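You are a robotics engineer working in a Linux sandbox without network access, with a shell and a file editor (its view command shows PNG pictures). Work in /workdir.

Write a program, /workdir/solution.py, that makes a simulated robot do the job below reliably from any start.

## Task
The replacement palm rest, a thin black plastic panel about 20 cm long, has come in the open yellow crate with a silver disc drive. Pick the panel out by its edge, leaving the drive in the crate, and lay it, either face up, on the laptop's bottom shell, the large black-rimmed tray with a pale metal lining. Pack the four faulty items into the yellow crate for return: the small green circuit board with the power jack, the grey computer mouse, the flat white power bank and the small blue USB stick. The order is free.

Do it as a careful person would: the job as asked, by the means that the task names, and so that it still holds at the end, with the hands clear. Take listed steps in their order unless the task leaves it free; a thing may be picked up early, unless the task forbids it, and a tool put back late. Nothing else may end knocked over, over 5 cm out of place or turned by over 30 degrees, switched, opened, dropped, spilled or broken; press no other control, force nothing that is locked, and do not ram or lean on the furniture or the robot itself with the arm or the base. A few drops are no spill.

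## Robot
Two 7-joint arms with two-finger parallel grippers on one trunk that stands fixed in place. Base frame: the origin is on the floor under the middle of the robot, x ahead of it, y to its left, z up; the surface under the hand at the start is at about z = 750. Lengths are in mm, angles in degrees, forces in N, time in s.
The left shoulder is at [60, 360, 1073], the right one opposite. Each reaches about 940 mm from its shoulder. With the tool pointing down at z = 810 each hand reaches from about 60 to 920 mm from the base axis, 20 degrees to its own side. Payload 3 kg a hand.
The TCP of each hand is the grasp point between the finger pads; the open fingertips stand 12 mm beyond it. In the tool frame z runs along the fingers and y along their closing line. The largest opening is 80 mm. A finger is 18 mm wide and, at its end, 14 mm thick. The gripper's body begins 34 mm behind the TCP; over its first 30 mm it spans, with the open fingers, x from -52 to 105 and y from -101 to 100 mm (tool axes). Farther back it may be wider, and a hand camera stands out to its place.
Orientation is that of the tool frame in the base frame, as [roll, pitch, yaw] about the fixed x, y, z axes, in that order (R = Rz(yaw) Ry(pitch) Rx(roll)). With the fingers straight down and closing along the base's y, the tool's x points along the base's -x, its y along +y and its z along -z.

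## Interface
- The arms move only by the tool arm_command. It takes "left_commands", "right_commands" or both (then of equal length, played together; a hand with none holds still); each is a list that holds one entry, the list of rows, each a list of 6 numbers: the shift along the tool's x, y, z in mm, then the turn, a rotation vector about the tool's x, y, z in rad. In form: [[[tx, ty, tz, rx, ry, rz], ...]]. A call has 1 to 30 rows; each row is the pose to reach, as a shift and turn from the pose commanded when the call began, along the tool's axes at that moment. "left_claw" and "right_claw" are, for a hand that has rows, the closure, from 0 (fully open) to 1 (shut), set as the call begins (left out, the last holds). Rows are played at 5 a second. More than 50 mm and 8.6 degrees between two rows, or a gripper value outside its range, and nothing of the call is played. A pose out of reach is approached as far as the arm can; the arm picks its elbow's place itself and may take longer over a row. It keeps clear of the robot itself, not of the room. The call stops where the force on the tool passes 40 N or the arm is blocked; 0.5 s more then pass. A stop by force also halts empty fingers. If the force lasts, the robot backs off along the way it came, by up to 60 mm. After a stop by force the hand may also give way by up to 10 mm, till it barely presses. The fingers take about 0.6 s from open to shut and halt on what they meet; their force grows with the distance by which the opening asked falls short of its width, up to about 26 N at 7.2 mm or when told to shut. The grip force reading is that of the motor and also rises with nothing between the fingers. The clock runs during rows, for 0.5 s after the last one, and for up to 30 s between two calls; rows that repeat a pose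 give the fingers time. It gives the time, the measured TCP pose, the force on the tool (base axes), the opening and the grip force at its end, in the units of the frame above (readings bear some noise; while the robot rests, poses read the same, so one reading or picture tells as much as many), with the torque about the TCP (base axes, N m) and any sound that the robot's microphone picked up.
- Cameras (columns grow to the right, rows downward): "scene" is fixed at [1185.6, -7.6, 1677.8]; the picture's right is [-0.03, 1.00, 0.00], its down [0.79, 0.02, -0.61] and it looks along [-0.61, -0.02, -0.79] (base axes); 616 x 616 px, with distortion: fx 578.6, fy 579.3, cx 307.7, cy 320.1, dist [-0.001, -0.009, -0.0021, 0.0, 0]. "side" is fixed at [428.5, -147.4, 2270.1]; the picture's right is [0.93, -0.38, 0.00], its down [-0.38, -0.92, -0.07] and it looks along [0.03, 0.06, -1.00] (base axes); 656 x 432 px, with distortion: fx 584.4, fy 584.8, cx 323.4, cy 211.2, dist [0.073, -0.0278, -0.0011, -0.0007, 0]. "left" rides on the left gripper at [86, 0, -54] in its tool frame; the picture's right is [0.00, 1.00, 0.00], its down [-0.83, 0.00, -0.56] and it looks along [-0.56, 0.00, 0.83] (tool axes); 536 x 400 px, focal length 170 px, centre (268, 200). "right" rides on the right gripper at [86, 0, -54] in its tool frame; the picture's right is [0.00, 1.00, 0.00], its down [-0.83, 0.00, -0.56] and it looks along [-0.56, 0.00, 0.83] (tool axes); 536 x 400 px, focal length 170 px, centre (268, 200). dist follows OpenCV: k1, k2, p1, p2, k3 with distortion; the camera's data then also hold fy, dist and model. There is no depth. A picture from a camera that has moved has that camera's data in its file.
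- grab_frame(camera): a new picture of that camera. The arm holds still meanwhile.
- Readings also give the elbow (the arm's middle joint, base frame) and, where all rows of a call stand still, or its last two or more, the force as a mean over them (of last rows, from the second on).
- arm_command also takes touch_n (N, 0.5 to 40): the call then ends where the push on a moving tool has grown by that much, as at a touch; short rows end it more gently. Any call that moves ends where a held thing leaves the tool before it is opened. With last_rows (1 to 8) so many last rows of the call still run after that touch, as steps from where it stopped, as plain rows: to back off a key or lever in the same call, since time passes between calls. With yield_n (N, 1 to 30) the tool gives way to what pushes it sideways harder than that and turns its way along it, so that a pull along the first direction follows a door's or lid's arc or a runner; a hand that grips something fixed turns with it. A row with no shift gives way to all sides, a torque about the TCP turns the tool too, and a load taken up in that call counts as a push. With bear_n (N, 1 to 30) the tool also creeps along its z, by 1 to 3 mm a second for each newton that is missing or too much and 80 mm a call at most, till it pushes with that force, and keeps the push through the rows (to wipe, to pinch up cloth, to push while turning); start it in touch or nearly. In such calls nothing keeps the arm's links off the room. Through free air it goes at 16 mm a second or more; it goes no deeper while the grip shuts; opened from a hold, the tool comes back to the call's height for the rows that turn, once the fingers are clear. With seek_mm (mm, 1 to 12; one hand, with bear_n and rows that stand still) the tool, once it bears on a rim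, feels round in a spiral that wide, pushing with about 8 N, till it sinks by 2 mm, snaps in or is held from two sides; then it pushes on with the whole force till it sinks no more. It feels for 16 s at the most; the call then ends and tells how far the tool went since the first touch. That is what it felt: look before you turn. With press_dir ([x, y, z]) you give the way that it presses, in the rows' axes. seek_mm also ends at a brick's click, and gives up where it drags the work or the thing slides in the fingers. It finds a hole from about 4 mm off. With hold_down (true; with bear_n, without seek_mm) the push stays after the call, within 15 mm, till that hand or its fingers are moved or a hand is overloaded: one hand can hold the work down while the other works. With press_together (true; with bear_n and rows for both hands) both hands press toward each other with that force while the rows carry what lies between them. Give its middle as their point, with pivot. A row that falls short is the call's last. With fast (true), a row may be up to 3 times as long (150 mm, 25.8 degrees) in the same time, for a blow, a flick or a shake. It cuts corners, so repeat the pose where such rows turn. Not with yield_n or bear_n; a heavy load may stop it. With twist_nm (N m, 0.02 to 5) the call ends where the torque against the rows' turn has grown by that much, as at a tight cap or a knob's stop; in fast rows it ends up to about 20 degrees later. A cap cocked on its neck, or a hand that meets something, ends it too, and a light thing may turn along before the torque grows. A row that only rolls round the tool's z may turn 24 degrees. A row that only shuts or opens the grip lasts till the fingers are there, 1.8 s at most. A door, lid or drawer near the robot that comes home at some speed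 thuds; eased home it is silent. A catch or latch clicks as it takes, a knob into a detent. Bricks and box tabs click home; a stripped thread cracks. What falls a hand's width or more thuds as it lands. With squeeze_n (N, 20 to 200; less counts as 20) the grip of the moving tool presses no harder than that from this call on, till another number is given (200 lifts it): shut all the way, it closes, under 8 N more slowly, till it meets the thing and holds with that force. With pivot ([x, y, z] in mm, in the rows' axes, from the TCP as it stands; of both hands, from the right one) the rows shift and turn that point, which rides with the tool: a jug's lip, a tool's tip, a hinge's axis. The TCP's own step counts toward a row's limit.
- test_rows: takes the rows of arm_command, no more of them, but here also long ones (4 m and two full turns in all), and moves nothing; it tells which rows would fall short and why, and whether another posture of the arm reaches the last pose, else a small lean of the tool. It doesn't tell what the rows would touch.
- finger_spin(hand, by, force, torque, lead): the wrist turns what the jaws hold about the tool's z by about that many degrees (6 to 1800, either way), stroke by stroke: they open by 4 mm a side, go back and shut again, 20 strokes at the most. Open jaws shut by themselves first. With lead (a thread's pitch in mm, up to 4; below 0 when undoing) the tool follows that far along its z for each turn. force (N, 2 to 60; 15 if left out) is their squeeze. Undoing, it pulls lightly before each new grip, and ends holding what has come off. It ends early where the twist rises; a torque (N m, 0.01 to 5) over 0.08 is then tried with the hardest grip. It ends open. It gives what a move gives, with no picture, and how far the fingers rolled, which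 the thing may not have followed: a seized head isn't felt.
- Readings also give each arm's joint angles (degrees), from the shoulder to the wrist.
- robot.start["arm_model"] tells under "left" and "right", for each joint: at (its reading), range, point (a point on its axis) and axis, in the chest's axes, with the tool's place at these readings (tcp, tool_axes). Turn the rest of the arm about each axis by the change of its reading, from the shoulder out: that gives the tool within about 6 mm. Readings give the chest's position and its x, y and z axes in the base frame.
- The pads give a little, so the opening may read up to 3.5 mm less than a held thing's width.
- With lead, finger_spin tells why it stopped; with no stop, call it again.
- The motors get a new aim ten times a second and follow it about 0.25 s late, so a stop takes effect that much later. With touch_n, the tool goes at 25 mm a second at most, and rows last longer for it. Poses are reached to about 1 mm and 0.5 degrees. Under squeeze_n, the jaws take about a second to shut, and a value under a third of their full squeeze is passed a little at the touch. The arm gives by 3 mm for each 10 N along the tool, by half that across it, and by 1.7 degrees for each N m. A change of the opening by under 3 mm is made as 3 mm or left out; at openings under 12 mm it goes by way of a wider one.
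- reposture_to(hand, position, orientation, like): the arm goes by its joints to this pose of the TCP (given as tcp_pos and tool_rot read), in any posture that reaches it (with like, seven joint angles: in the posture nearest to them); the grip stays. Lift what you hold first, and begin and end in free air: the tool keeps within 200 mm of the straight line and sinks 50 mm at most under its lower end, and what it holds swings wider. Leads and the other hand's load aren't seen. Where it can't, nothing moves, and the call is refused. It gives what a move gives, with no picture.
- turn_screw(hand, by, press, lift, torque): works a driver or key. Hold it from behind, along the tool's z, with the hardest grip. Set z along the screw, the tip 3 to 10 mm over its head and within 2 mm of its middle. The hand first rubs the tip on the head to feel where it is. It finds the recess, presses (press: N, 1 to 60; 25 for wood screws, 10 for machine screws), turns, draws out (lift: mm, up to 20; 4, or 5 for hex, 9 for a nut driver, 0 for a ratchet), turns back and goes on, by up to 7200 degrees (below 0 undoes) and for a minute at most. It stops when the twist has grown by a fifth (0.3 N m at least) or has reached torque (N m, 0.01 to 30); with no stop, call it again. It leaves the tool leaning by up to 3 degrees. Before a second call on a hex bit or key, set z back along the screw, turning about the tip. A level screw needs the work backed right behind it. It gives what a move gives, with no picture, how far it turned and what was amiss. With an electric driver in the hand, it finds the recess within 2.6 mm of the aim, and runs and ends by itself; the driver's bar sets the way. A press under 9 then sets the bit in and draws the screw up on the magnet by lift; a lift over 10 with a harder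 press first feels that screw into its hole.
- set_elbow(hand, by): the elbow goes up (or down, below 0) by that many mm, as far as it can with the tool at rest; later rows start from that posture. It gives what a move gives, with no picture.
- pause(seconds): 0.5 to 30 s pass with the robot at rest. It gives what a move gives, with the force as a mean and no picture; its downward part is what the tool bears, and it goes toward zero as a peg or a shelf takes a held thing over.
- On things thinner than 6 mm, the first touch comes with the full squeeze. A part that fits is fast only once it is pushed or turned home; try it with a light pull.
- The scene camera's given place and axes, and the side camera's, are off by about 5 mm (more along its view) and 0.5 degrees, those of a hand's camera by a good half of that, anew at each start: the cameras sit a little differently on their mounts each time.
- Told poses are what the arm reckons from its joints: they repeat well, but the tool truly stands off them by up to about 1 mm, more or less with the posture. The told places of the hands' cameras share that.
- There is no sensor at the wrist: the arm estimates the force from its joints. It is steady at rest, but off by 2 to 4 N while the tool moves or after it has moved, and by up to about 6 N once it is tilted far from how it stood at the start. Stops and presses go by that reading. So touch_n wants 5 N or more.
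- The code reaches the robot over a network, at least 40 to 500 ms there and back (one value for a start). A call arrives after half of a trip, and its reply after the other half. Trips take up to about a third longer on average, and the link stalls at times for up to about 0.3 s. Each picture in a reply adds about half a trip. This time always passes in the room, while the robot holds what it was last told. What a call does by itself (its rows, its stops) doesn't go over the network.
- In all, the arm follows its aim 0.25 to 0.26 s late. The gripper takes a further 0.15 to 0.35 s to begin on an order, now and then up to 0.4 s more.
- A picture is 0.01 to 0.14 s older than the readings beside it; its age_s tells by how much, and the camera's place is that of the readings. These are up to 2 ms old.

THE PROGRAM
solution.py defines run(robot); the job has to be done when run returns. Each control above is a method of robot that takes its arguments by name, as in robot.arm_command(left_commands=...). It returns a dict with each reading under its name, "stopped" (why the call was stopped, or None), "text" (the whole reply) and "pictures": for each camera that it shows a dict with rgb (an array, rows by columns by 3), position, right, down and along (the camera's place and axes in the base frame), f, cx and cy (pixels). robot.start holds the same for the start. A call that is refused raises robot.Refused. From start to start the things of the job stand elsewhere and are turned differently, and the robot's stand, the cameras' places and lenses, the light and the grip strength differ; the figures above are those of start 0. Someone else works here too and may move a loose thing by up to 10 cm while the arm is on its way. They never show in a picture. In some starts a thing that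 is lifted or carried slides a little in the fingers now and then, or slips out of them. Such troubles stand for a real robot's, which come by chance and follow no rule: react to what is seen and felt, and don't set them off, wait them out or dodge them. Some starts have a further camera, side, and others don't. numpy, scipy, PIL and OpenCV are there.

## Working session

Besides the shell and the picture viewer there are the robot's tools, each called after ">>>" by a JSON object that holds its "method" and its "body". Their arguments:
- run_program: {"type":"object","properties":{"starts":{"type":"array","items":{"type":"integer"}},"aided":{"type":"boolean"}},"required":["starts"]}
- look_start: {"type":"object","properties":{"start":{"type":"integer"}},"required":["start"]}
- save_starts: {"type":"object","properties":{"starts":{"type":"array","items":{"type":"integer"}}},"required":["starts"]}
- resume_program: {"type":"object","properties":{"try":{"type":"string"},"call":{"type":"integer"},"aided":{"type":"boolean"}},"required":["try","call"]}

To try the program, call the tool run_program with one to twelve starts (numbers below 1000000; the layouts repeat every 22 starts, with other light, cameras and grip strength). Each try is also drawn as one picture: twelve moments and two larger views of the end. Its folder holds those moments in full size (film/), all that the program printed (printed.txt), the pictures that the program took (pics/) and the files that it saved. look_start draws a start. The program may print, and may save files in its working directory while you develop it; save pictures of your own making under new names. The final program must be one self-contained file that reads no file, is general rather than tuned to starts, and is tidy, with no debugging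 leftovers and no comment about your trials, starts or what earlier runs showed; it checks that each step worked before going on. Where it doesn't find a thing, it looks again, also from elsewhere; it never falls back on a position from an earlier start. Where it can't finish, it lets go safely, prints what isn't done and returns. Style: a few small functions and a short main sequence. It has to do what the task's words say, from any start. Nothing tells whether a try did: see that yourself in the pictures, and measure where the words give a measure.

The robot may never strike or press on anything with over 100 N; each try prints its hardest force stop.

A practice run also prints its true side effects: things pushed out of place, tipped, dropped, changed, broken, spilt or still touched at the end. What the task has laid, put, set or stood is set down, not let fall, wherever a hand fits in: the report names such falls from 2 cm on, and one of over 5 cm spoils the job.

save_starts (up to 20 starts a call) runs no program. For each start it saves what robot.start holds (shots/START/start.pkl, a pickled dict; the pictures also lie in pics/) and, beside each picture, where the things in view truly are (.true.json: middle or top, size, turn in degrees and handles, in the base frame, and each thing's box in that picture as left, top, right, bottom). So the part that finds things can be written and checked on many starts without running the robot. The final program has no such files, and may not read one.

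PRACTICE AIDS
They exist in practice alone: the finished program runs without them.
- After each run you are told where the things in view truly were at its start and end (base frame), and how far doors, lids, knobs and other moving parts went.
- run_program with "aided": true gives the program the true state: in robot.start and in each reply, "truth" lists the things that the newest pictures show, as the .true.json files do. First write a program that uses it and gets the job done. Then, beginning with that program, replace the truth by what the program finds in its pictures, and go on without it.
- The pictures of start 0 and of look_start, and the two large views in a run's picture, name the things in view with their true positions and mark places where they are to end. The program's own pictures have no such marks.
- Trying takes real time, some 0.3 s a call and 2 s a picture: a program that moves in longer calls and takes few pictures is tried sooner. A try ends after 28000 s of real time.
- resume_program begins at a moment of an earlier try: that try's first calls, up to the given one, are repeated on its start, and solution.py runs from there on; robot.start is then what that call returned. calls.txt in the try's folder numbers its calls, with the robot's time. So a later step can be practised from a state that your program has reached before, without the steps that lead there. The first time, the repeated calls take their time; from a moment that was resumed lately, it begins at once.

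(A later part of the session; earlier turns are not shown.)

```bash
cd /workdir; sed 's/stopped in row/row/; s/: the force on the tool changed.*/ TOUCH/; s/np.float64//g; s/array//g; s/  */ /g' runs/034_start167/log.txt | grep -v -e best_ways | awk '/#(3[89]|4[0-9]|5[0-2]|7[0-9]|8[0-2]) /' | sed 's/ q \[[^]]*\]//' | cut -c1-150; echo; sed 's/stopped in row/row/; s/: the force on the tool changed.*/ TOUCH/; s/np.float64//g; s/array//g; s/  */ /g' runs/028_start78/log.txt | grep -v -e best_ways | awk '/#(4[3-8]|9[3-8]) /' | sed 's/ q \[[^]]*\]//' | cut -c1-150; grep -n "DRIVE" src/d_flat.py
```

```text
 86.2 108 #38 arm r 6 [ 415.2 -178. 1119.1] [ 90. 0. -160.] w 32.5 F [-0.7, -1.2, -2.8] 
 88.2 109 #39 arm r 6 [ 416.2 -178.4 909.3] [ 90. 0. -160.] w 32.5 F [-0.2, -0.9, -1.6] 
 91.8 113 #40 arm r 10 [ 403. -139.5 879.9] [ 90. 0. -160.] w 32.5 F [0.9, -1.1, -2.9] 
 94.2 116 #41 arm r 6 [ 402.9 -139.6 879.6] [ 90. -0. -161.] w 8.8 F [0.6, -1.1, -3.2] 
 94.2 116 #41 INHAND palm rest [10.9 2.2 98.7] tilt 0
 99.6 127 #42 truth moved palm rest [360.0, -50.0, 882.0] -> [399.0, -40.0, 880.0] -151.0 14
 99.6 127 #42 truth moved disc drive tray [352.0, -69.0, 889.0] -> [400.0, -58.0, 892.0] None None
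 99.6 127 #42 truth moved disc drive [356.0, -58.0, 890.0] -> [398.0, -47.0, 891.0] -144.0 14
 99.6 127 #42 arm r 23 [477.8 -96.2 900. ] [ 103. -5. -132.] w 8.8 F [1.0, -0.3, -5.0] 
 105.0 139 #43 truth moved palm rest [399.0, -40.0, 880.0] -> [389.0, -25.0, 854.0] -151.0 65
 105.0 139 #43 truth moved parts bin [380.0, -6.0, 812.0] -> [378.0, 1.0, 812.0] 119.0 0
 105.0 139 #43 truth moved disc drive tray [400.0, -58.0, 892.0] -> [353.0, 9.0, 816.0] None None
 105.0 139 #43 truth moved disc drive [398.0, -47.0, 891.0] -> [354.0, 18.0, 808.0] -151.0 53
 105.0 139 #43 arm r 23 [446.3 -39. 933.7] [ 154. -18. -143.] w 8.8 F [0.8, 0.4, -2.2] 
 110.3 151 #44 arm r 23 [ 412.8 -68.1 1105.6] [ 170. -6. -151.] w 8.8 F [0.1, 0.2, -2.7] 
 110.3 151 #44 take_panel (([ 45. , -90.3]), ([-0.3, 0.9]))
 113.9 157 #45 arm r 13 [ 665.9 31.5 1101.2] [-119. -10. -108.] w 8.8 F [-0.9, 0.7, -2.8] 
 115.9 162 #46 truth moved palm rest [740.0, -12.0, 1055.0] -> [743.0, -13.0, 871.0] -91.0 150
 115.9 162 #46 arm r 6 [667.8 31.3 916.9] [-118. -10. -108.] w 8.8 F [-0.8, 0.2, -1.7] 
 118.6 166 #47 truth moved palm rest [743.0, -13.0, 871.0] -> [742.0, -14.0, 824.0] -91.0 151
 118.6 166 #47 arm r 7 [667. 30.6 867.9] [-118. -10. -109.] w 8.8 F [2.4, 1.1, 0.8] 
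 121.6 171 #48 truth moved palm rest [742.0, -14.0, 824.0] -> [739.0, -13.0, 806.0] -91.0 162
 121.6 171 #48 arm r 6 [666.5 30.5 867.5] [-118. -10. -108.] w 80.0 F [0.2, 1.1, -1.4] 
 125.8 178 #49 truth moved palm rest [739.0, -13.0, 806.0] -> [750.0, -15.0, 782.0] -90.0 178
 125.8 178 #49 arm r 17 [664.2 20.3 828.4] [-148. -0. -116.] w 80.0 F [0.8, 1.3, -0.4] 
 130.0 182 #50 arm r 17 [638.7 15.6 886.6] [-168. 0. -116.] w 80.0 F [-0.2, 1.8, -0.3] 
 131.8 185 #51 arm r 4 [ 638.8 15.4 1003.2] [-168. 0. -116.] w 80.0 F [0.0, -0.4, -0.3] 
 134.6 187 #52 arm r 10 [ 664.6 -14.4 1002.3] [-180. -10. 180.] w 80.0 F [0.8, 2.3, 0.2] 
 171.0 237 #70 arm l 2 [499.7 208.4 979.8] [-180. -15. 172.] w 80.0 F [1.1, 1.0, -0.8] 
 173.4 240 #71 arm l 8 [499.5 209. 790.1] [180. -15. 172.] w 80.0 F [0.1, -1.8, 1.9] 
 173.4 241 #72 find_shape ('USB stick', ([489.2, 210.8, 750. , 171. ]), 0.83, ([484.0, 212.0, 754.0], 171.0, 0), 'pic', 20)
 177.1 244 #73 arm l 6 [500. 208.5 789.9] [180. -15. 172.] w 48.0 F [-0.5, -1.5, 0.2] 
 178.8 247 #74 arm l 3 [498.7 209.6 766.6] [180. -15. 172.] w 48.0 F [1.3, -2.1, -0.3] 
 181.2 249 #75 arm l 6 [498.7 209.7 766.6] [180. -15. 172.] w 16.9 F [1.3, -2.1, -0.5] 
 181.2 249 #75 INHAND usb stick [11.4 0.2 15.1] tilt 0
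 181.2 249 #75 pick ('left', 18, ([ 9.6, -0.2, -16.6, 23.5, 0.2, -178.3]))
 185.8 256 #76 truth moved usb stick [484.0, 212.0, 755.0] -> [422.0, 52.0, 904.0] 119.0 9
 185.8 256 #76 arm l 19 [428.3 40.1 919.5] [-180. -8. 119.] w 16.6 F [2.1, -0.6, -0.9] 
 185.8 257 #77 fit_crate [ 0.3 -1.8 0. 0. 0. -0.4] 29.3 [376.8 1.8 118.1] ([378.0, 1.0, 812.0], 119.0, 0)
 192.2 265 #78 truth moved usb stick [422.0, 52.0, 904.0] -> [417.0, 62.0, 779.0] 118.0 9
 192.2 265 #78 truth moved disc drive [354.0, 18.0, 808.0] -> [362.0, 0.0, 760.0] -151.0 0
 192.2 265 #78 truth moved disc drive tray [353.0, 9.0, 816.0] -> [366.0, -17.0, 759.0] None None
 192.2 265 #78 TRAY disc drive tray 6.4
 192.2 265 #78 truth moved disc drive eject button [385.0, -12.0, 862.0] -> [409.0, -58.0, 760.0] None None
 192.2 265 #78 arm l 17 [423.5 50.6 793.9] [180. -8. 118.] w 16.6 F [0.7, -1.2, 1.4] 
 194.3 269 #79 truth moved usb stick [417.0, 62.0, 779.0] -> [416.0, 64.0, 758.0] 118.0 0
 194.3 269 #79 arm l 6 [423.5 50.7 793.7] [180. -8. 118.] w 26.7 F [0.7, -1.2, 1.3] 
 196.7 271 #80 arm l 8 [429.4 40.8 918.8] [-180. -8. 118.] w 26.7 F [-0.4, -0.4, -1.8] 
 199.2 275 #81 arm l 6 [429.3 40.6 918.7] [-180. -8. 118.] w 79.5 F [-0.5, -0.5, -1.6] 
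 200.7 277 #82 arm l 3 [429.4 40.3 989.9] [-180. -8. 118.] w 79.5 F [0.5, -2.1, -1.9] 

 90.5 139 #43 arm r 6 [ 410.2 37.7 1119.2] [152. 0. 5.] w 32.2 F [1.5, -1.6, -0.4] 
 92.0 141 #44 arm r 4 [410.2 38.1 981.2] [152. 0. 5.] w 32.2 F [0.1, -0.5, -0.9] 
 95.0 144 #45 arm r 9 [411.3 19. 926.1] [152. -0. 5.] w 32.2 F [0.4, -0.2, 0.0] 
 97.4 147 #46 arm r 6 [411.2 18.8 926.3] [152. -0. 5.] w 8.8 F [0.4, 0.0, -0.1] 
 97.4 147 #46 INHAND palm rest [-1.5 2.7 91.1] tilt 62
 102.7 156 #47 truth moved disc drive [414.0, -54.0, 816.0] -> [413.0, -47.0, 810.0] -175.0 51
 102.7 156 #47 truth moved disc drive tray [410.0, -58.0, 806.0] -> [409.0, -54.0, 801.0] None None
 102.7 156 #47 TRAY disc drive tray 0.8
 102.7 156 #47 arm r 23 [ 420.7 -6.7 1089.8] [170. 0. 5.] w 8.8 F [1.1, 1.3, -2.1] 
 102.7 156 #47 take_panel (([ 0. , 90.3]), ([-0., -1.]))
 103.8 159 #48 arm r 1 [ 420.9 -6.7 1099.4] [170. 0. 5.] w 8.8 F [1.0, 0.8, -1.6] 
 199.3 303 #93 arm l 3 [428.6 200.9 767. ] [180. -15. 140.] w 48.1 F [-1.4, -1.4, 1.8] 
 201.6 306 #94 arm l 6 [428.7 200.8 766.9] [180. -15. 140.] w 16.9 F [-1.4, -1.5, 2.1] 
 201.6 306 #94 INHAND usb stick [ 7. 0.5 14.3] tilt 1
 201.6 306 #94 pick ('left', 18, ([ 3.3, -0.5, -16.9, 24. , 0.3, -178.4]))
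 205.4 312 #95 arm l 16 [483.4 -38.7 919.2] [-180. -8. 95.] w 16.9 F [0.9, 0.4, 1.6] 
 205.4 313 #96 fit_crate [-0.6 -0.1 0. 0. 0. -0.3] 32.0 [426.2 -72.6 94.5] ([425.0, -73.0, 812.0], 95.0, 0)
 211.7 320 #97 truth moved usb stick [483.0, -30.0, 905.0] -> [482.0, -30.0, 780.0] 94.0 7
 211.7 320 #97 truth moved disc drive [414.0, -48.0, 810.0] -> [414.0, -68.0, 760.0] -175.0 0
 211.7 320 #97 truth moved disc drive tray [409.0, -56.0, 800.0] -> [411.0, -85.0, 759.0] None None
 211.7 320 #97 TRAY disc drive tray 6.4
 211.7 320 #97 arm l 17 [482.7 -39.2 793.3] [-180. -8. 95.] w 16.9 F [0.1, -0.4, 2.7] 
 213.7 323 #98 truth moved usb stick [482.0, -30.0, 780.0] -> [500.0, -28.0, 758.0] 92.0 180
 213.7 323 #98 arm l 6 [482.7 -39.1 793.4] [-180. -8. 95.] w 27.0 F [0.3, -0.5, 2.8] 
27:DRIVE = Shape('drive', 128, 126, 13, 1, 13, 0.3, lambda v: ~v.dark & ~v.yellow)
```

```bash
cd /workdir; ls; cmp solution.py /tmp/final_051.py && echo same; wc -l src/*.py; cat src/f_panel.py
```

```text
__pycache__
dev
mk
pics
runs
shots
solution.py
src
start0
v
same
  120 src/a_geom.py
   61 src/b_view.py
  205 src/c_find.py
  104 src/d_flat.py
  247 src/e_arm.py
  224 src/f_panel.py
  159 src/g_pack.py
  231 src/h_main.py
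 1351 total

# ---------------------------------------------------------------- what is known of the bench

@dataclass
class Scene:
    """Where things were last seen: the crate, the panel and the drive on that; flat things by their shape;
    and what is in or beside the crate, as solids in its frame."""
    crate: np.ndarray = None
    panel: np.ndarray = None
    drive: np.ndarray = None
    places: dict = field(default_factory=dict)
    packed: dict = field(default_factory=dict)
    beside: list = field(default_factory=list)
    panel_taken: bool = False

    def walls(self):
        return [block(low, high, self.crate) for low, high in CRATE_WALLS + self.beside]

    def solids(self, but=None):
        return [BENCH, *self.walls(), *(shape.solid(T) for shape, T in self.places.items() if shape is not but)]

    def clutter(self):
        """The part of the bench level with the shell, where tools and parts stand about."""
        return [block([T[0, 3] - 165, -1500, TABLE], [1500, 1500, TABLE + 47]) for shape, T in self.places.items() if shape is SHELL]

    def gap(self, points):
        """How far each point is from the crate's walls, as seen from above."""
        return np.min([norm((abs(apply(inv(T), points)) - half)[..., :2].clip(0), axis=-1) for T, half in self.walls()], 0)

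    def in_crate(self, points):
        return np.all(abs(apply(inv(self.crate), points))[..., :2] < [CRATE_X, CRATE_Y], -1)

    def outside(self, points):
        return ~self.in_crate(points)

    def panel_is_laid(self):
        return abs(self.panel[2, 2]) > 0.98 and np.all(abs(offset(self.places[SHELL], self.panel)[:3]) < [62, 35, 60])


# ---------------------------------------------------------------- the panel

# A frame on each edge of the panel, x pointing out and z out of the lipped face; then the same from the plain face.
# Along the first stands a row of clips, which the drive can't slide over.
EDGES = spin(Z, 90.0 * np.arange(4)) @ shift([PANEL_X, PANEL_Y] * 2)
EDGES = np.concatenate([EDGES, EDGES @ shift(z=PANEL_THICK) @ spin(X, 180)])
# Across the crate, height and tilt of the panel's lower edge, as the drive is eased down the far wall to the floor.
RAMP = np.array([(59, 150, 0), (59, 120, 8), (59, 100, 14), (58, 86, 20), (54, 60, 33), (49, 35, 46), (42, 10, 56), (0, 7, 70), (-40, 7, 80), (-40, 150, 80)])
# The same for first shoving the foot of a drive that already stands in the crate to the far wall.
SHOVE = (50, 7, 52)
# The strips between the panel's window and its edges that the fingers can span: direction, middle and width.
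STRIPS = np.array([(0, 63, -11, 51), (180, 58, 11, 61), (270, 68, 5, 66)])
PANEL_OPENING, SHELL_FLOOR, CARRY = 32, 22, 1100
SHELL_PARTS = [([-168, -118, 0], [168, 118, SHELL_FLOOR]), *(([x, -118, 0], [x + 6, 118, 35]) for x in (-168, 162)),
               *(([-168, y, 0], [168, y + 6, 35]) for y in (-118, 112))]


def ramp(crate, edge, wall, keys=RAMP, swing=0):
    """The panel's poses on the ramp; with a swing it starts out turned toward one end of the crate, to spare the arm's reach."""
    across, height, tilt = keys.T
    skew = np.interp(tilt, [0, 25], [swing, 0])
    foot = shift(across - 1.5 * abs(skew), -swing * (edge % 2), height + 0.6 * abs(skew)) @ spin(Z, skew) @ spin(Y, tilt)
    return crate @ spin(Z, wall) @ foot @ inv(EDGES[edge])


def way_out(keys, edge):
    """The last of the ramp's poses; over the lipped edge the panel leaves corner last, to pass the drive's eject button."""
    if edge % 4 != 1:
        return [*keys]
    corner = pose([*PANEL_OUTLINE[2], 0])
    askew = shift(6) @ corner @ spin(Z, -14) @ inv(corner)
    return [*keys[:-1], shift(z=30) @ keys[-2] @ askew, keys[-1] @ askew]


def panel_routes(scene):
    """Ways to take the panel away and leave the drive: each as the panel's key poses and a cost."""
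    crate, panel = scene.crate, scene.panel
    edges = inv(crate) @ panel @ EDGES
    upward = np.nonzero(edges[:, 2, 2] > 0)[0]
    if abs(panel[2, 2]) > 0.9:
        if scene.drive is None:
            return [([panel, shift(z=60) @ panel], 0)]
        routes = []
        for edge, wall, swing, lift in itertools.product(upward[upward > 0], (0, 180), (0, -18, 18), (22, 70, 120)):
            keys, lifted = way_out(ramp(crate, edge, wall, swing=swing), edge), shift(z=lift) @ panel
            cost = 0.08 * lift + 0.03 * norm(offset(panel, keys[0])[3:]) + (3, 6, 3, 0)[edge % 4] + 0.4 * abs(swing)
            if clearance(path_through(keys, 20, 6), PANEL, scene.walls()).min() > 2:
                routes.append(([panel, lifted, raised(keys[0], lifted[2, 3]), *keys], cost))
        return routes
    edge = upward[edges[upward, 2, 3].argmin()]
    foot, wall = edges[edge, :3, 3], 180 * (edges[edge, 0, 0] < 0)
    if scene.in_crate(apply(crate, foot)):
        keys = RAMP[-2:].copy() if scene.drive is None else np.vstack([SHOVE, RAMP[-3:]])
        keys[:, 1] = keys[:, 1].clip(foot[2])
        return [([panel, shift(z=3) @ panel, *way_out(ramp(crate, edge, wall, keys), edge)], 0)]
    slope = -(crate @ edges[edge])[:3, 0]
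    return [([panel, pose(10 * unit(slope + Z)) @ panel, pose(160 / slope[2] * slope) @ panel], 0)]


def panel_grips():
    """Pinches all round the panel's edge, as tool poses in its frame, and their costs."""
    edge, along, angle, depth, roll = combinations(range(4), np.arange(-90, 91, 15), np.arange(-60, 61, 10), [11, 20], [-90, 90])
    grips = EDGES[edge.astype(int)] @ shift(-depth, along, PANEL_THICK / 2) @ spin(Z, angle) @ spin(Y, -90) @ spin(Z, roll)
    pads = np.float32(apply(grips, [[-8, 0, -2], [8, 0, -2], [0, 0, 10]])[..., :2])
    inside = np.array([[cv2.pointPolygonTest(np.float32(PANEL_OUTLINE), point, True) for point in pad] for pad in pads]).min(1)
    good = (inside > 3) & (clearance(grips, hand(PANEL_OPENING), PANEL) > 5)
    return grips[good], (0.06 * abs(along) + 0.08 * abs(angle) + 0.5 * (9 - inside).clip(0) + 0.3 * (depth - 11))[good]


def panel_paths(scene, grips):
    """Tool paths that come down beside the panel, pinch it and take it away, with their costs and the numbers of their grips."""
    near = scene.panel @ grips @ shift(z=-40)
    inward = np.concatenate([raised(near, HIGH)[:, None], blend(raised(near, HIGH), near, 8), blend(near, scene.panel @ grips, 3)], 1)
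    load = [] if scene.drive is None else [DRIVE.solid(scene.drive)]
    way_in = clearance(inward, hand(PANEL_OPENING - 4), scene.solids() + load).min(1)
    paths, costs, holds = [], [], []
    for keys, cost in panel_routes(scene):
        outward, room = path_through(keys, 25, 8)[None] @ grips[:, None], way_in.copy()
        for poses in outward.swapaxes(0, 1)[::-1]:
            free = room > 2
            room[free] = np.minimum(room[free], clearance(poses[free], hand(PANEL_THICK), scene.solids()))
        for n in np.nonzero(room > 2)[0]:
            paths.append(np.concatenate([inward[n], outward[n]]))
            costs.append(cost + 1.5 * (10 - min(room[n], 10)))
            holds.append(n)
    return paths, costs, holds


def lay_paths(scene, grip):
    """Tool paths that stand the panel's far edge on the shell, lower its near edge on the open lower finger
    and draw that out, ever steeper; and their costs."""
    far = (EDGES[:4, :3, 0] @ grip[:3, 2]).argmax()
    face, yaw, aside, tilt, skew = combinations([0, 4], [0, 90, 180, 270], [0, -45, 45], [30, 40], [0, -25, 25])
    depth, held = 2 * (PANEL_X, PANEL_Y)[far % 2], inv(EDGES[far + face.astype(int)]) @ grip
    foot, down = scene.places[SHELL] @ shift(aside, 0, SHELL_FLOOR) @ spin(Z, yaw) @ shift(depth / 2 - 4), -np.sign(held[:, 2, 1])
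    standing, tip = foot @ spin(Y, tilt) @ held, shift(0, 40 * down, 12)
    low, out = (foot @ shift(under - depth, held[:, 1, 3].clip(-70, 70), 25) @ spin(Z, skew) @ spin(Y, 90 + pitch) @ spin(Z, -90 * down)
                for under, pitch in ((18, 55), (-22, 78)))
    way_down = np.concatenate([raised(standing, CARRY)[:, None], blend(raised(standing, CARRY), standing, 10)], 1)
    release = np.concatenate([blend(standing @ tip, low, 8), blend(low, out, 4), blend(out, shift(z=70) @ out, 2)], 1) @ inv(tip)[:, None]
    room = np.minimum(clearance(way_down, hand(PANEL_THICK), scene.solids()).min(1), clearance(release, hand(80), scene.solids(but=SHELL)).min(1))
    costs = 0.22 * abs(aside) + 0.3 * (tilt - 30) + 2 * (yaw % 180 > 0) + 0.15 * abs(skew) + (15 - room).clip(0)
    return np.concatenate([way_down, release], 1), np.where(room > 3, costs, np.inf)


def take_panel(arms, scene):
    """Pinch the panel's edge so that it can be laid down later, and take it away from the crate and the drive; gives the arm and its grip."""
    @functools.cache
    def laying(arm, hold):
        ways = best_ways([arm], *lay_paths(scene, grips[hold]), scene.solids())
        return max(ways[0][0] - 10, 0) if ways else np.inf

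    grips, grip_costs = panel_grips()
    paths, costs, holds = panel_paths(scene, grips)
    arm, n = approach(arms, paths, costs + grip_costs[holds], scene.solids(), lambda arm, n: laying(arm, holds[n]))
    path, arm.way_back = paths[n], None
    arm.grip(PANEL_OPENING)
    arm.follow([path[7]])
    if arm.feel(path[8:12:3]):
        raise Setback('something is in the way to the panel')
    if not 5 < arm.grip(0) < 16:
        raise Setback('the fingers missed the panel')
    scene.panel_taken = True
    arm.follow(path[12:], 13, 2.5)
    return arm, grips[holds[n]]


def lay_panel(arm, scene, grip):
    paths, costs = lay_paths(scene, grip)
    path = paths[approach([arm], paths, costs, scene.solids())[1]]
    arm.follow([shift(z=45) @ path[10]])
    arm.feel([shift(z=-4) @ path[10]])
    if arm.width < 5:
        raise Slip('the panel slipped out')
    arm.grip(80)
    arm.follow(path[11:], 8, 3)


def shift_paths(scene):
    """Tool paths that take the lying panel by a strip between its edge and its window and lay it on the shell, near the middle;
    with their costs and the strip's width."""
    shell, face = scene.places[SHELL], np.sign(scene.panel[2, 2])
    strip, roll, pitch, yaw, aside = combinations(range(3), [90, 270], [-15, 0, 12, 22, 32, 42], range(0, 360, 15), [0, -35, 35])
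    side, out, along, widths = STRIPS[strip.astype(int)].T
    grips = shift(out, along * face, 7 * abs(np.sin(np.radians(pitch))) - 3) @ spin(Z, roll) @ DOWN @ spin(Y, pitch) @ shift(z=-12)
    starts = scene.panel @ shift(z=PANEL_THICK / 2) @ spin(Z, side) @ spin(X, 90 - 90 * face) @ grips
    ends, near = shell @ shift(aside, 0, SHELL_FLOOR + 2) @ spin(Z, yaw) @ grips, pose(35 * face * scene.panel[:3, 2]) @ starts
    keys = [raised(near, HOVER), near, starts, shift(z=100) @ starts, shift(z=130) @ ends, shift(z=30) @ ends, ends]
    paths = np.concatenate([keys[0][:, None], *(blend(A, B, 6) for A, B in zip(keys, keys[1:]))], 1)
    room = clearance(paths[:, :-6], hand(80), scene.solids(but=SHELL) + [block(low, high, shell) for low, high in SHELL_PARTS]).min(1)
    costs = 0.3 * widths + 0.15 * abs(pitch) + 0.2 * abs(aside) + 0.6 * abs((yaw + 45) % 90 - 45) + 8 * (yaw % 180 > 0) - 3 * room.clip(None, 6)
    return paths, np.where(room > -5, costs, np.inf), widths


def shift_panel(arms, scene):
    paths, costs, widths = shift_paths(scene)
    arm, n = approach(arms, paths, costs, scene.solids())
    _, near, start, *carry, end = paths[n][::6]
    arm.follow([near])
    arm.feel([start])
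    arm.way_back = paths[n][:11:-1]
    if abs(arm.grip(0) - widths[n]) > 8:
        raise Setback('the fingers missed the panel')
    arm.follow(carry, 20, 5)
    arm.feel([end])
    arm.grip(min(arm.width + 16, 80))
    arm.follow([shift(z=40) @ arm.pose, raised(arm.pose, HOVER)], 20)
    arm.grip(80)


def prop_drive(arms, scene):
    """Where the drive leans on the panel outside the crate, push its foot in so far that the crate's wall will hold it up."""
    x, y, _ = apply(inv(scene.crate), scene.drive[:3, 3])
    wall = scene.crate @ shift(np.sign(x) * CRATE_X, y) @ spin(Z, 180 * (x > 0))
    lean = np.array([20, 15, 10])
    starts, ends = (wall @ shift(-out, 0, 7) @ DOWN @ spin(Y, -lean) @ shift(z=-12) for out in (135, 72))
    tops = raised(starts, HOVER + 50)
    scene.beside = [([np.sign(x) * CRATE_X, y - 75, 0], [np.sign(x) * (CRATE_X + 65), y + 75, CRATE_RIM - 10])]
    arm, n = approach(arms, np.concatenate([tops[:, None], blend(tops, starts, 9), blend(starts, ends, 3)], 1), 3 * (20 - lean), scene.solids())
    arm.grip(0)
    arm.follow([shift(z=25) @ starts[n]])
    arm.feel([starts[n]])
    arm.feel([ends[n]])
    arm.follow([starts[n], tops[n]], 20)
    arm.grip(80)
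```

```bash
cd /workdir; cat src/h_main.py src/g_pack.py; cat dev/hook.py
```

```text
# ---------------------------------------------------------------- looking for things

def survey(arms, scene):
    """Look the bench over, calibrating the hand cameras on the way, and note where things seem to be."""
    views = []
    for arm in arms:
        pictures = [arm.robot.start['pictures'][arm.name]]
        for x, y, distance, elevation, azimuth in ((450, 330, 450, 84, 0), (720, 120, 400, 62, -15), (450, 40, 420, 76, -30)):
            aim(arm, [x, arm.side * y, TABLE], distance, elevation, arm.side * azimuth)
            pictures.append(arm.picture())
        arm.mount = camera_mount(pictures)
        views += [View(picture, arm.mount) for picture in pictures[1:]]
    scene.crate, support = find_crate(views)
    if support < 4:
        raise Setback('the crate is not to be seen')
    for shape in (SHELL, *ITEMS):
        plane, span = (shift(780, 0, TABLE), (220, 250)) if shape is SHELL else (shift(480, 0, TABLE), (300, 680))
        place, score = find_shape(views, shape, plane, span, scene.outside)
        if score > 0.8 * shape.sure:
            scene.places[shape] = place
    place, score = find_shape(views, DRIVE, scene.crate, (260, 300), lambda points: scene.outside(points) & (points[..., 0] < 560))
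    if score > 1.7 * DRIVE.sure:
        scene.places[DRIVE] = place


def look(arm, target, distance, elevation, azimuth, shade=1):
    """A list with the view of the target from about there, or an empty one if the arm can't get there."""
    try:
        aim(arm, target, distance, elevation, azimuth)
        return [arm.view(shade)]
    except Setback:
        if arm.state['stopped']:
            raise
        return []


def locate_crate(arms, scene):
    """Find the crate from several sides, and from others if need be; gives the views."""
    for aside in (0, 25, -25):
        views = [view for arm in arms for distance, elevation, azimuth in ((320, 66, 10), (320, 80, -50), (340, 56, -95))
                 for view in look(arm, apply(scene.crate, 100 * Z), distance, elevation, arm.side * azimuth + aside)]
        crate, support = find_crate(views) if len(views) > 1 else (None, 0)
        if support > 8:
            scene.crate = crate
            return views
    raise Setback('the crate is not to be seen')


def check_crate(arm, scene):
    """Make sure from above that the crate is still in its place; gives the move that corrects that place."""
    crate, support = fit_crate([arm.view()], scene.crate)
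    if support > 8 and np.all(abs(offset(scene.crate, crate)) < [10, 12, 1, 1, 1, 4]):
        return blend(scene.crate, crate, 2)[0] @ inv(scene.crate)
    if arm.doubt < 2:
        raise Setback('the crate has moved')
    return np.eye(4)


def upper_face(panel):
    return panel @ (shift(z=PANEL_THICK) if panel[2, 2] > 0 else spin(X, 180))


def locate_panel(arms, scene):
    """Find the panel on, in or at the crate, and the drive on it; tells whether the panel is there."""
    views = locate_crate(arms[::-1], scene)
    panel, support = find_panel(views, scene.crate)
    if abs(panel[2, 2]) < 0.99:
        face = upper_face(panel)
        for arm in arms:
            views += look(arm, face[:3, 3], 280, 58, np.degrees(np.arctan2(-face[1, 2], -face[0, 2])) - 20 * arm.side)
        panel, support = find_panel(views, scene.crate)
    if support < 22 or gap_to_crate(scene.crate, panel[None])[0] > 22:
        return False
    place, score = find_shape(views, DRIVE, upper_face(panel), (50, 50), angles=range(0, 90, 3))
    scene.panel, scene.drive = panel, place if score > DRIVE.sure else None
    return True


def search(arms, scene, shape, spot):
    """Look at one spot of the bench for a flat thing; gives its likeliest place there, the score and its shape."""
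    views = look(arms[int(spot[1] < scene.crate[1, 3])], [*spot, TABLE], 250 + shape.length / 2, 76, 0)
    limit = scene.places[SHELL][0, 3] - 30 if shape in ITEMS and SHELL in scene.places else np.inf
    if not views:
        return None, 0, shape
    return find_lying(views, shape, shift(*spot, TABLE), (200, 200), lambda points: scene.outside(points) & (points[..., 0] < limit))


def locate(arms, scene, shape, expected, looks=9):
    """Look for a flat thing where it was or is expected, and then at ever farther spots; gives the shape it is found in, if any."""
    for lie in (shape, ON_ITS_SIDE.get(shape)):
        expected = scene.places.pop(lie, expected)
    spots = grid([420, 680], [-450, -150, 150, 450]).reshape(-1, 2)
    for spot in [expected[:2, 3], *spots[np.argsort(norm(spots - expected[:2, 3], axis=1))]][:looks]:
        place, score, lie = search(arms, scene, shape, spot)
        if score > 0.6 * shape.sure and norm(place[:2, 3] - spot) > (100 if lie is shape and score > 1.3 * shape.sure else 30):
            place, score, lie = search(arms, scene, shape, place[:2, 3])
        if score > shape.sure:
            scene.places[lie] = place
            return lie
    return None


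def locate_fallen_panel(arms, scene, spot):
    """Find just how the panel lies or stands near a spot outside the crate; tells whether it is there."""
    arm = min(arms, key=lambda arm: arm.pose[2, 3])
    views = [view for elevation, azimuth in ((80, 0), (62, -55), (62, 55)) for view in look(arm, spot, 300, elevation, azimuth)]
    panel, support = find_fallen_panel(views, scene.crate, spot[:2]) if len(views) > 1 else (None, 0)
    if support < 35 or scene.in_crate(panel[:3, 3]):
        return False
    scene.panel, scene.drive = panel, None
    return True


def locate_lying_panel(arms, scene, looks):
    """Look for the panel on the shell, then on the bench; unless it lies well, find just how it lies. Tells whether it was seen."""
    if not locate(arms, scene, PALM_REST, scene.places[SHELL], looks):
        return False
    scene.panel, scene.drive = scene.places.pop(PALM_REST), None
    return scene.panel_is_laid() or locate_fallen_panel(arms, scene, scene.panel[:3, 3])


def seek_panel(arms, scene):
    """Look for the panel wherever it may be by now, the likeliest places first; tells whether it was seen."""
    if not scene.panel_taken:
        return locate_panel(arms, scene) or locate_lying_panel(arms, scene, 9)
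    halfway = (scene.crate[:3, 3] + scene.places[SHELL][:3, 3]) / 2 + 60 * Z
    return (locate_lying_panel(arms, scene, 2) or locate_panel(arms, scene)
            or locate_fallen_panel(arms, scene, halfway) or locate_lying_panel(arms, scene, 9))


def see_packed(arms, scene, shape):
    """Look into the crate for a thing, from a second side if need be, and note where it lies; tells whether it is there."""
    arm = min(arms, key=lambda arm: arm.pose[2, 3])
    for azimuth in (np.degrees(np.arctan2(-arm.pose[1, 0], -arm.pose[0, 0])), 0):
        views = look(arm, apply(scene.crate, [0, -25, 20]), 290, 82, azimuth, CRATE_SHADE)
        finds = [find_lying(views, shape, scene.crate @ shift(z=level), (50, 100)) for level in (4, 20, 40) if views]
        place, score, lie = max(finds, key=lambda find: find[1], default=(None, 0, shape))
        if score > 0.85 * shape.sure:
            place = inv(scene.crate) @ place
            place[2, 3] = level_under(place[:3, 3], scene.packed.values())
            scene.packed[shape] = lie.solid(place)
            return True
    return False


# ---------------------------------------------------------------- the job

def fetch_panel(arms, scene):
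    """Take the panel to the shell, after making the drive safe if it leans on the panel outside the crate."""
    outside, lying = scene.outside(scene.panel[:3, 3]), abs(scene.panel[2, 2]) > 0.8
    if outside and lying and scene.drive is None:
        with contextlib.suppress(NoWay):
            return shift_panel(arms, scene)
    if outside and not lying and scene.drive is not None and not scene.beside:
        with contextlib.suppress(NoWay):
            prop_drive(arms, scene)
        if not locate_panel(arms, scene):
            raise Setback('the panel is not to be seen')
    arm, grip = take_panel(arms, scene)
    lay_panel(arm, scene, grip)


def move_panel(arms, scene):
    """Get the panel onto the shell, from wherever it is by now."""
    if SHELL not in scene.places and not locate(arms, scene, SHELL, shift(300) @ scene.crate):
        raise Setback('the shell is not to be seen')
    if not seek_panel(arms, scene):
        raise Setback('the panel is not to be seen')
    if not scene.panel_is_laid():
        fetch_panel(arms, scene)
        if not (locate_lying_panel(arms, scene, 1) and scene.panel_is_laid()):
            raise Setback('the panel is not seen lying well on the shell')


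def check_drive(arms, scene):
    locate_crate([arms[int(scene.crate[1, 3] < 0)]], scene)
    if not see_packed(arms, scene, DRIVE):
        print('The drive is not seen lying in the crate; it is left where it is.')


def pack(arms, scene, shape):
    """Get a thing into the crate; it may be there already, if it has slipped out over it."""
    if arms[0].doubt:
        locate_crate([min(arms, key=lambda arm: arm.pose[2, 3])], scene)
    if lie := locate(arms, scene, shape, scene.crate):
        try:
            arm, path = pick(arms, scene, lie)
        except NoWay:
            drag(arms, scene, lie)
            raise Setback(f'the {shape.name} had to be drawn into the open first')
        stow(arm, scene, lie, path)
    if not see_packed(arms, scene, shape):
        raise Setback(f'the {shape.name} is not seen in the crate')


def attempt(job, arms, *details):
    """Try a job several times, with ever more variety in the choice of ways; tells whether it was done."""
    doubts = [0, 1, 1, 1, 8, 16, 24]
    for _ in range(14):
        for arm in arms:
            arm.doubt = doubts[0]
        try:
            job(arms, *details)
            return True
        except Setback as setback:
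            print(f'Setback: {setback}')
            doubts = doubts if isinstance(setback, Slip) else doubts[1:]
        for arm in arms:
            with contextlib.suppress(Setback):
                arm.let_go()
        if not doubts:
            break
    return False


def run(robot):
    arms, scene = [Arm(robot, 'left'), Arm(robot, 'right')], Scene()
    arms[0].other, arms[1].other = arms[::-1]
    if not attempt(survey, arms, scene):
        print('Not done: anything, as the crate was not found.')
        return
    if not attempt(move_panel, arms, scene):
        print('Not done: laying the panel on the shell.')
    attempt(check_drive, arms, scene)
    for shape in ITEMS:
        if not attempt(pack, arms, scene, shape):
            print(f'Not done: packing the {shape.name}.')
    for arm in arms:
        with contextlib.suppress(Setback):
            arm.park()

# ---------------------------------------------------------------- the faulty items

def level_under(points, solids, margin=0):
    """The height in the crate of whatever lies under each point, or within a margin of it."""
    level = np.full(points.shape[:-1], CRATE_FLOOR)
    for T, half in solids:
        over = np.all(abs(apply(inv(T), points))[..., :2] < half[:2] + margin, -1)
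        level = np.where(over, np.maximum(level, T[2, 3] + half[2]), level)
    return level


@functools.cache
def deepest_poses(opening):
    """Tool poses in the crate's frame with the gripper along it and the camera over a side wall, each as deep as it goes."""
    wall, across, along, pitch = combinations([0, 180], np.arange(-20, 45, 4), np.arange(-71, 2, 6), [0, 8, 16, 24])
    tools, heights = shift(y=along) @ spin(Z, wall) @ shift(-across) @ DOWN @ spin(Y, pitch), np.arange(18, 80, 2)[:, None]
    walls = [(T, half + [3, 2, 0]) for T, half in (block(low, high) for low, high in CRATE_WALLS)]
    floor = ((clearance(shift(z=heights) @ tools, hand(opening), walls) < 0.5) * heights).max(0) + 2
    return (shift(z=floor.clip(18)) @ tools)[floor < 78]


def stow_paths(scene, shape, grips):
    """For each grip, the best tool path down into the crate with the camera over either side wall; and their costs."""
    _, half = shape.solid(np.eye(4))
    opening = min(round(2 * half @ abs(grips[0, :3, 1])) + 8, 80)
    tools, packed = deepest_poses(opening), scene.packed.values()
    places, fingers = tools @ inv(grips)[:, None], apply(tools, grid([-10, 10], [-opening / 2 - 17, opening / 2 + 17], [12]).reshape(-1, 3))
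    corners = apply(places, grid([-1, -0.5, 0, 0.5, 1], [-1, 0, 1], [0, 2]).reshape(-1, 3) * half)
    middles, under = (places @ pose(half * Z))[..., :3, 3], level_under(corners, packed)
    early = np.maximum((under - corners[..., 2]).max(-1), (level_under(fingers, packed) - fingers[..., 2]).max(-1)).clip(0)
    fall = middles[..., 2] + early - half[2] - level_under(middles, packed, -12 if shape.height > 30 else 0)
    room = CRATE_INSIDE - abs(corners[..., 0]).max(-1)
    tight, slopes = half[0] > CRATE_INSIDE - 5, np.degrees(np.arcsin(places[..., 2, 0]))
    cost = 0.2 * fall + 2 * (fall - 16).clip(0) + 0.1 * abs(slopes) + 0.25 * under.max(-1) + 0.15 * np.ptp(under, axis=-1)
    across, along = (33, -65) if half[0] < 40 else (0, 0)
    cost += 0.3 * abs(abs(middles[..., 0]) - across) + 0.25 * abs(middles[..., 1] - along)
    cost[room < (-1.5 if tight else 5)] = np.inf
    best = np.stack([np.argsort(np.where(side * tools[:, 0, 0] > 0, cost, np.inf))[:, :10] for side in (-1, 1)], 1)
    chosen = np.arange(len(grips))[:, None, None], best
    steeper = tight * (np.copysign(np.maximum(abs(slopes[chosen]), 34), slopes[chosen]) - slopes[chosen])
    entries = places[chosen] @ pose(half * Z) @ spin(Y, -steeper) @ pose(-half * Z) @ grips[:, None, None]
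    spare = np.maximum(early[chosen], (level_under(corners[chosen], packed, 10) - corners[chosen][..., 2]).max(-1)) + 6
    inward = np.minimum((17 - room[chosen]).clip(0), abs(middles[chosen][..., 0]))
    entries = scene.crate @ shift(-inward * np.sign(middles[chosen][..., 0]), 0, spare + 2 * inward + 1.2 * abs(steeper)) @ entries
    ends = scene.crate @ tools[best]
    paths = np.concatenate([blend(raised(entries, HOVER), entries, 6), blend(entries, shift(z=spare) @ ends, 2), ends[..., None, :, :]], -3)
    way_in = clearance(paths[..., 2:8, :, :], hand(opening), scene.walls()).min(-1)
    cost = np.where(way_in > 2, cost[chosen] + (5 - way_in).clip(0), np.inf)
    return paths[(*np.indices(cost.shape[:2]), cost.argmin(-1))][:, :, 3:], cost.min(-1)


def carry_paths(scene, shape, starts, ends, grips):
    """Tool paths from one place to above another, bowed away from the robot and the bench's edge, that hold the thing
    no higher than need be to pass the others and the crate's rim."""
    bow = (460 - (starts + ends)[:, 0, 3] / 2).clip(0, 0.35 * norm((ends - starts)[:, :2, 3], axis=1))
    tools = shift(np.outer(bow, np.sin(np.linspace(0, np.pi, 15)))) @ np.concatenate([starts[:, None], blend(starts, ends, 14)], 1)
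    lowest = apply(tools @ inv(grips)[:, None], grid([-1, 1], [-1, 1], [0]).reshape(-1, 3) * shape.solid(np.eye(4))[1])[..., 2].min(-1)
    wanted = np.interp(scene.gap(tools[..., :3, 3]), [125, 200], [TABLE + CRATE_RIM + 22, TABLE + 55])
    return shift(z=wanted - np.minimum(lowest, tools[..., 2, 3] - 15)) @ tools


def pack_paths(scene, shape):
    """Tool paths that come down round the thing, carry it and lower it into the crate; their costs; and its width in each grip."""
    paths, costs, widths = [], [], []
    place = scene.places[shape]
    for quarter, width, length in ((0, shape.width, shape.length), (90, shape.length + shape.plug, shape.width)):
        if width > 70:
            continue
        reach = np.clip(length / 2 - max(9, 1.4 * shape.radius), 0, 30)
        yaw, along, pitch = combinations([quarter, quarter + 180], np.linspace(-reach, reach, 1 + 2 * int(reach / 7)), [-12, 0, 15, 30, 45])
        tips = spin(Z, yaw) @ shift(along, 0, max(2.5, shape.height - 41) + 9 * abs(np.sin(np.radians(pitch))))
        aims = DOWN @ spin(Y, pitch) @ shift(z=-12)
        stows, stowing = stow_paths(scene, shape, tips @ aims)
        for skew in (0, -15, 15, -30, 30) if width < 45 and length < 70 else (0, -10, 10) if width < 65 else (0,):
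            tools = place @ tips @ spin(Z, skew) @ aims
            ways = np.concatenate([raised(tools, HOVER)[:, None], blend(raised(tools, HOVER), tools, 8)], 1)
            parts = hand(min(width + 30, 80))
            room = np.minimum(clearance(ways, parts, scene.solids(but=shape)[1:]).min(1), 3 * clearance(tools, parts, [shape.solid(place)]) + (width > 45) * abs(skew))
            cost = 0.12 * abs(pitch) + 0.1 * abs(along) + 0.3 * abs(skew) + 0.08 * quarter + (15 - room).clip(0)
            cost += (-clearance(tools, parts, scene.clutter())).clip(0, 15)
            off_the_end = abs(along) + width / 2 * np.tan(np.radians(abs(skew))) > length / 2 - 7
            cost[(room < 3) | (clearance(tools, parts, [BENCH]) < 2) | off_the_end] = np.inf
            for side in (0, 1):
                carries = carry_paths(scene, shape, tools, stows[:, side, 0], tips @ aims)
                paths += list(np.concatenate([ways, blend(tools, carries[:, 0], 3)[:, :2], carries, stows[:, side]], 1))
                costs += list(cost + stowing[:, side] + 0.02 * norm(offset(tools, stows[:, side, 0])[:, 3:], axis=1))
                widths += [width] * len(tools)
    return paths, costs, widths


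def pick(arms, scene, shape):
    """Grip a thing on the bench; gives the arm and its path from there into the crate."""
    paths, costs, widths = pack_paths(scene, shape)
    arm, n = approach(arms, paths, costs, scene.solids())
    tool, width, play = paths[n][8], widths[n], 8 + 0.55 * shape.height
    arm.follow([shift(z=min(shape.height, 45) + 15) @ tool], 25)
    place, score = find_shape([arm.view()], shape, scene.places[shape], (play, 12), angles=(-5, 0, 5))
    if arm.doubt < 2 and (score < 0.3 * shape.sure or np.any(abs(offset(place, scene.places[shape])) > [play, 7, 1, 1, 1, 8])):
        raise Setback(f'the {shape.name} has moved')
    if width < 50:
        arm.grip(width + 30)
    if arm.feel([tool]) and arm.pose[2, 3] > tool[2, 3] + 0.3 * min(shape.height, 20):
        raise Setback(f'the fingers came down on something beside the {shape.name}')
    arm.way_back, squeeze = paths[n][:7:-1], max(width - 18, 0)
    if not squeeze + 5 < arm.grip(squeeze) < width + 10:
        raise Setback(f'the fingers missed the {shape.name}')
    return arm, paths[n][11:]


def stow(arm, scene, shape, path):
    """Carry the held thing over the crate, lower it until it rests or the hand goes no deeper, and let it go."""
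    held = arm.width
    arm.follow(path[:15], 30, 8)
    scene.crate, above, entry, level, end = check_crate(arm, scene) @ [scene.crate, *path[[14, -4, -2, -1]]]
    arm.feel([entry, level, end])
    if arm.pose[2, 3] > TABLE + CRATE_RIM - 25:
        raise Setback(f'the {shape.name} caught on the way into the crate')
    if arm.width < min(held - 8, held / 2):
        raise Slip(f'the {shape.name} slipped out')
    del scene.places[shape]
    arm.grip(min(arm.width + 10, 80))
    arm.follow([shift(z=10) @ arm.pose, raised(shift(z=10) @ entry, arm.pose[2, 3] + 10), above], 20, 5)
    arm.grip(80)


def drag_paths(scene, shape):
    """Tool paths that set the shut fingers on top of the thing and draw it along the bench into the open; and their costs."""
    place, others = scene.places[shape], scene.solids(but=shape)[1:]
    heading, far = combinations(range(0, 360, 15), [50, 80, 110, 140])
    moves = pose(far[:, None] * turn(Z, heading)[:, :, 0])
    ends, sweep = (moves @ place)[:, :3, 3], clearance(blend(place, moves @ place, 6), [shape.solid(np.eye(4))], others)
    cost = (130 - scene.gap(ends)).clip(0) + 0.5 * (50 - sweep[:, -1]) + 2 * (5 - sweep).clip(0).sum(1) + 0.1 * far
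    cost[abs(ends[:, 0] - 450) > max(abs(place[0, 3] - 450) + 5, 70)] = np.inf
    along, across, yaw, pitch = combinations([-0.25, 0, 0.25], [-0.2, 0, 0.2], range(0, 360, 30), [-15, 0, 30, 55])
    tips = place @ shift(along * shape.length, across * shape.width, shape.height)
    tools = tips @ spin(Z, yaw) @ DOWN @ spin(Y, pitch) @ shift(9 * np.sign(pitch), 0, -12)
    paths, costs = [], []
    for n in np.argsort(cost)[:3]:
        ways = np.concatenate([raised(tools, HOVER)[:, None], blend(raised(tools, HOVER), tools, 8), blend(tools, moves[n] @ tools, 5)], 1)
        room = clearance(ways, hand(0), [BENCH, *others]).min(1)
        paths += list(ways)
        costs += list(np.where(room > 2, 0.2 * cost[n] + 20 * abs(along) + 30 * abs(across) + 0.08 * abs(pitch) + (8 - room).clip(0), np.inf))
    return paths, costs


def drag(arms, scene, shape):
    """Draw a thing that the hand can't get round away from what is in the way."""
    paths, costs = drag_paths(scene, shape)
    arm, n = approach(arms, paths, costs, scene.solids())
    start, arm.way_back = paths[n][8], None
    move = paths[n][-1] @ inv(start)
    arm.grip(0)
    arm.follow([shift(z=20) @ start], 25)
    if arm.feel([shift(z=-0.6 * shape.height) @ start]):
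        pressed = shift(z=-2.5) @ arm.pose
        arm.follow([pressed, move @ pressed], 8)
        scene.places[shape] = move @ scene.places[shape]
    arm.let_go()


# ======== development hook
import time as _time, pickle as _pickle, traceback as _tb
np.set_printoptions(precision=1, suppress=True, linewidth=200)
_L = open('log.txt', 'w'); _T0 = _time.time(); _S = {'truth': {}, 'n': 0, 'time': 0, 'pic': 0}
def log(*a): print('%6.1f %4.0f #%d' % (_S['time'], _time.time() - _T0, _S['n']), *a, file=_L, flush=True)
def _p(T): return np.r_[T[:3, 3], Rotation.from_matrix(T[:3, :3]).as_euler('xyz', degrees=True)]
_N = {'USB stick': 'usb stick', 'circuit board': 'power jack board', 'power bank': 'power bank', 'mouse': 'computer mouse', 'shell': 'laptop bottom shell', 'drive': 'disc drive'}
def _tr(n):
    t = _S['truth'].get(n); return t and (t['centre'], t.get('yaw'), t.get('tilt'))
def _inhand(o, h):
    T = pose(np.array(o[h + '_tcp_pos']), Rotation.from_euler('xyz', o[h + '_tool_rot'], degrees=True).as_matrix())
    if o[h + '_finger_force'] < 8 or o[h + '_gripper_width'] < 3: _S[h] = None; return
    c = [(norm(np.subtract(t['centre'], T[:3, 3])), t) for t in o.get('truth', []) if t['name'] in ('palm rest', 'usb stick', 'power jack board', 'power bank', 'computer mouse')]
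    if not c: return
    t = min(c, key=lambda x: x[0])[1]; r = apply(inv(T), t['centre'])
    if _S.get(h) is None or norm(r - _S[h]) > 2.5: log('      INHAND', t['name'], r, 'tilt', t['tilt']); _S[h] = r
class _Rob:
    def __init__(s, r): s.r = r; s.start = r.start; s.Refused = r.Refused; s.see(r.start)
    def see(s, o):
        for t in o.get('truth', []) or []:
            old = _S['truth'].get(t['name'])
            if old and 'centre' in t and norm(np.subtract(old['centre'], t['centre'])) > 2.5 and (t['centre'][2] < 905 or 'drive' in t['name']): log('      truth moved', t['name'], old['centre'], '->', t['centre'], t.get('yaw'), t.get('tilt'))
            if old and 'drive' in t['name'] and abs(old.get('now', 0) - t.get('now', 0)) > 0.3: log('      TRAY', t['name'], t['now'])
            _S['truth'][t['name']] = t
    def __getattr__(s, name):
        def f(**k):
            try: o = getattr(s.r, name)(**k)
            except s.r.Refused as e: log('    REFUSED', name, str(e)[:200]); raise
            _S['n'] += 1; _S['time'] = o.get('time', _S['time']); s.see(o)
            h = k.get('hand') or ('left' if 'left_commands' in k else 'right')
            if name in ('arm_command', 'reposture_to'):
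                log('     ', name[:3], h[0], len(k.get(h + '_commands', [[]])[0]), np.array(o[h + '_tcp_pos']), np.array(o[h + '_tool_rot']).round(), 'w', o[h + '_gripper_width'], 'F', o[h + '_contact_force'], 'q', np.array(o[h + '_joint angles']).round().astype(int), 'like %s' % np.round(k['like']) if 'like' in k else '', o['stopped'] or '')
                _inhand(o, h)
            elif name == 'grab_frame': _S['pic'] += 1
            else: log('     ', name, k)
            return o
        return f
def _wrap(name, show):
    g = globals(); f = g[name]
    def w(*a, **k):
        r = f(*a, **k); log(name, show(a, r)); return r
    g[name] = w
_wrap('find_crate', lambda a, r: (_p(r[0]), round(r[1], 1), _tr('parts bin')))
_wrap('find_panel', lambda a, r: (_p(r[0] @ shift(z=6.5)), round(r[1], 1), _tr('palm rest')))
_wrap('find_shape', lambda a, r: (a[1].name, _p(r[0])[[0, 1, 2, 5]], round(float(r[1]), 2), _tr(_N.get(a[1].name, 'palm rest')), 'pic', _S['pic']))
_wrap('find_flat_panel', lambda a, r: (_p(r[0])[[0, 1, 2, 5]], round(float(r[1]), 2), _tr('palm rest'), 'pic', _S['pic']))
_wrap('find_fallen_panel', lambda a, r: (_p(r[0] @ shift(z=6.5)), round(r[1], 1), _tr('palm rest'), 'pic', _S['pic']))
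_wrap('see_packed', lambda a, r: (a[2].name, r))
_wrap('take_panel', lambda a, r: (r[1][:2, 3], r[1][:2, 2]))
_wrap('pick', lambda a, r: (r[0].name, a[2].width, offset(a[1].places[a[2]] @ DOWN, r[0].pose)))
_wrap('camera_mount', lambda a, r: r)
_wrap('best_ways', lambda a, r: (len(a[1]), len(r), r and (round(r[0][0], 1), round(float(a[2][r[0][1]]), 1), r[0][2].name)))
_fc = fit_crate
def fit_crate(v, g):
    r = _fc(v, g)
    if len(v) == 1: log('fit_crate', offset(g, r[0]), round(r[1], 1), _p(r[0])[[0, 1, 5]], _tr('parts bin'))
    return r
_print = print
def print(*a, **k):
    if 'file' not in k: log('PRINT', *a)
    _print(*a, **k)
_run = run
def run(robot):
    try: _run(_Rob(robot))
    except Exception: log(_tb.format_exc()); _print(_tb.format_exc()[-600:])
    _print('sim %.0f s, real %.0f s' % (_S['time'], _time.time() - _T0))
```

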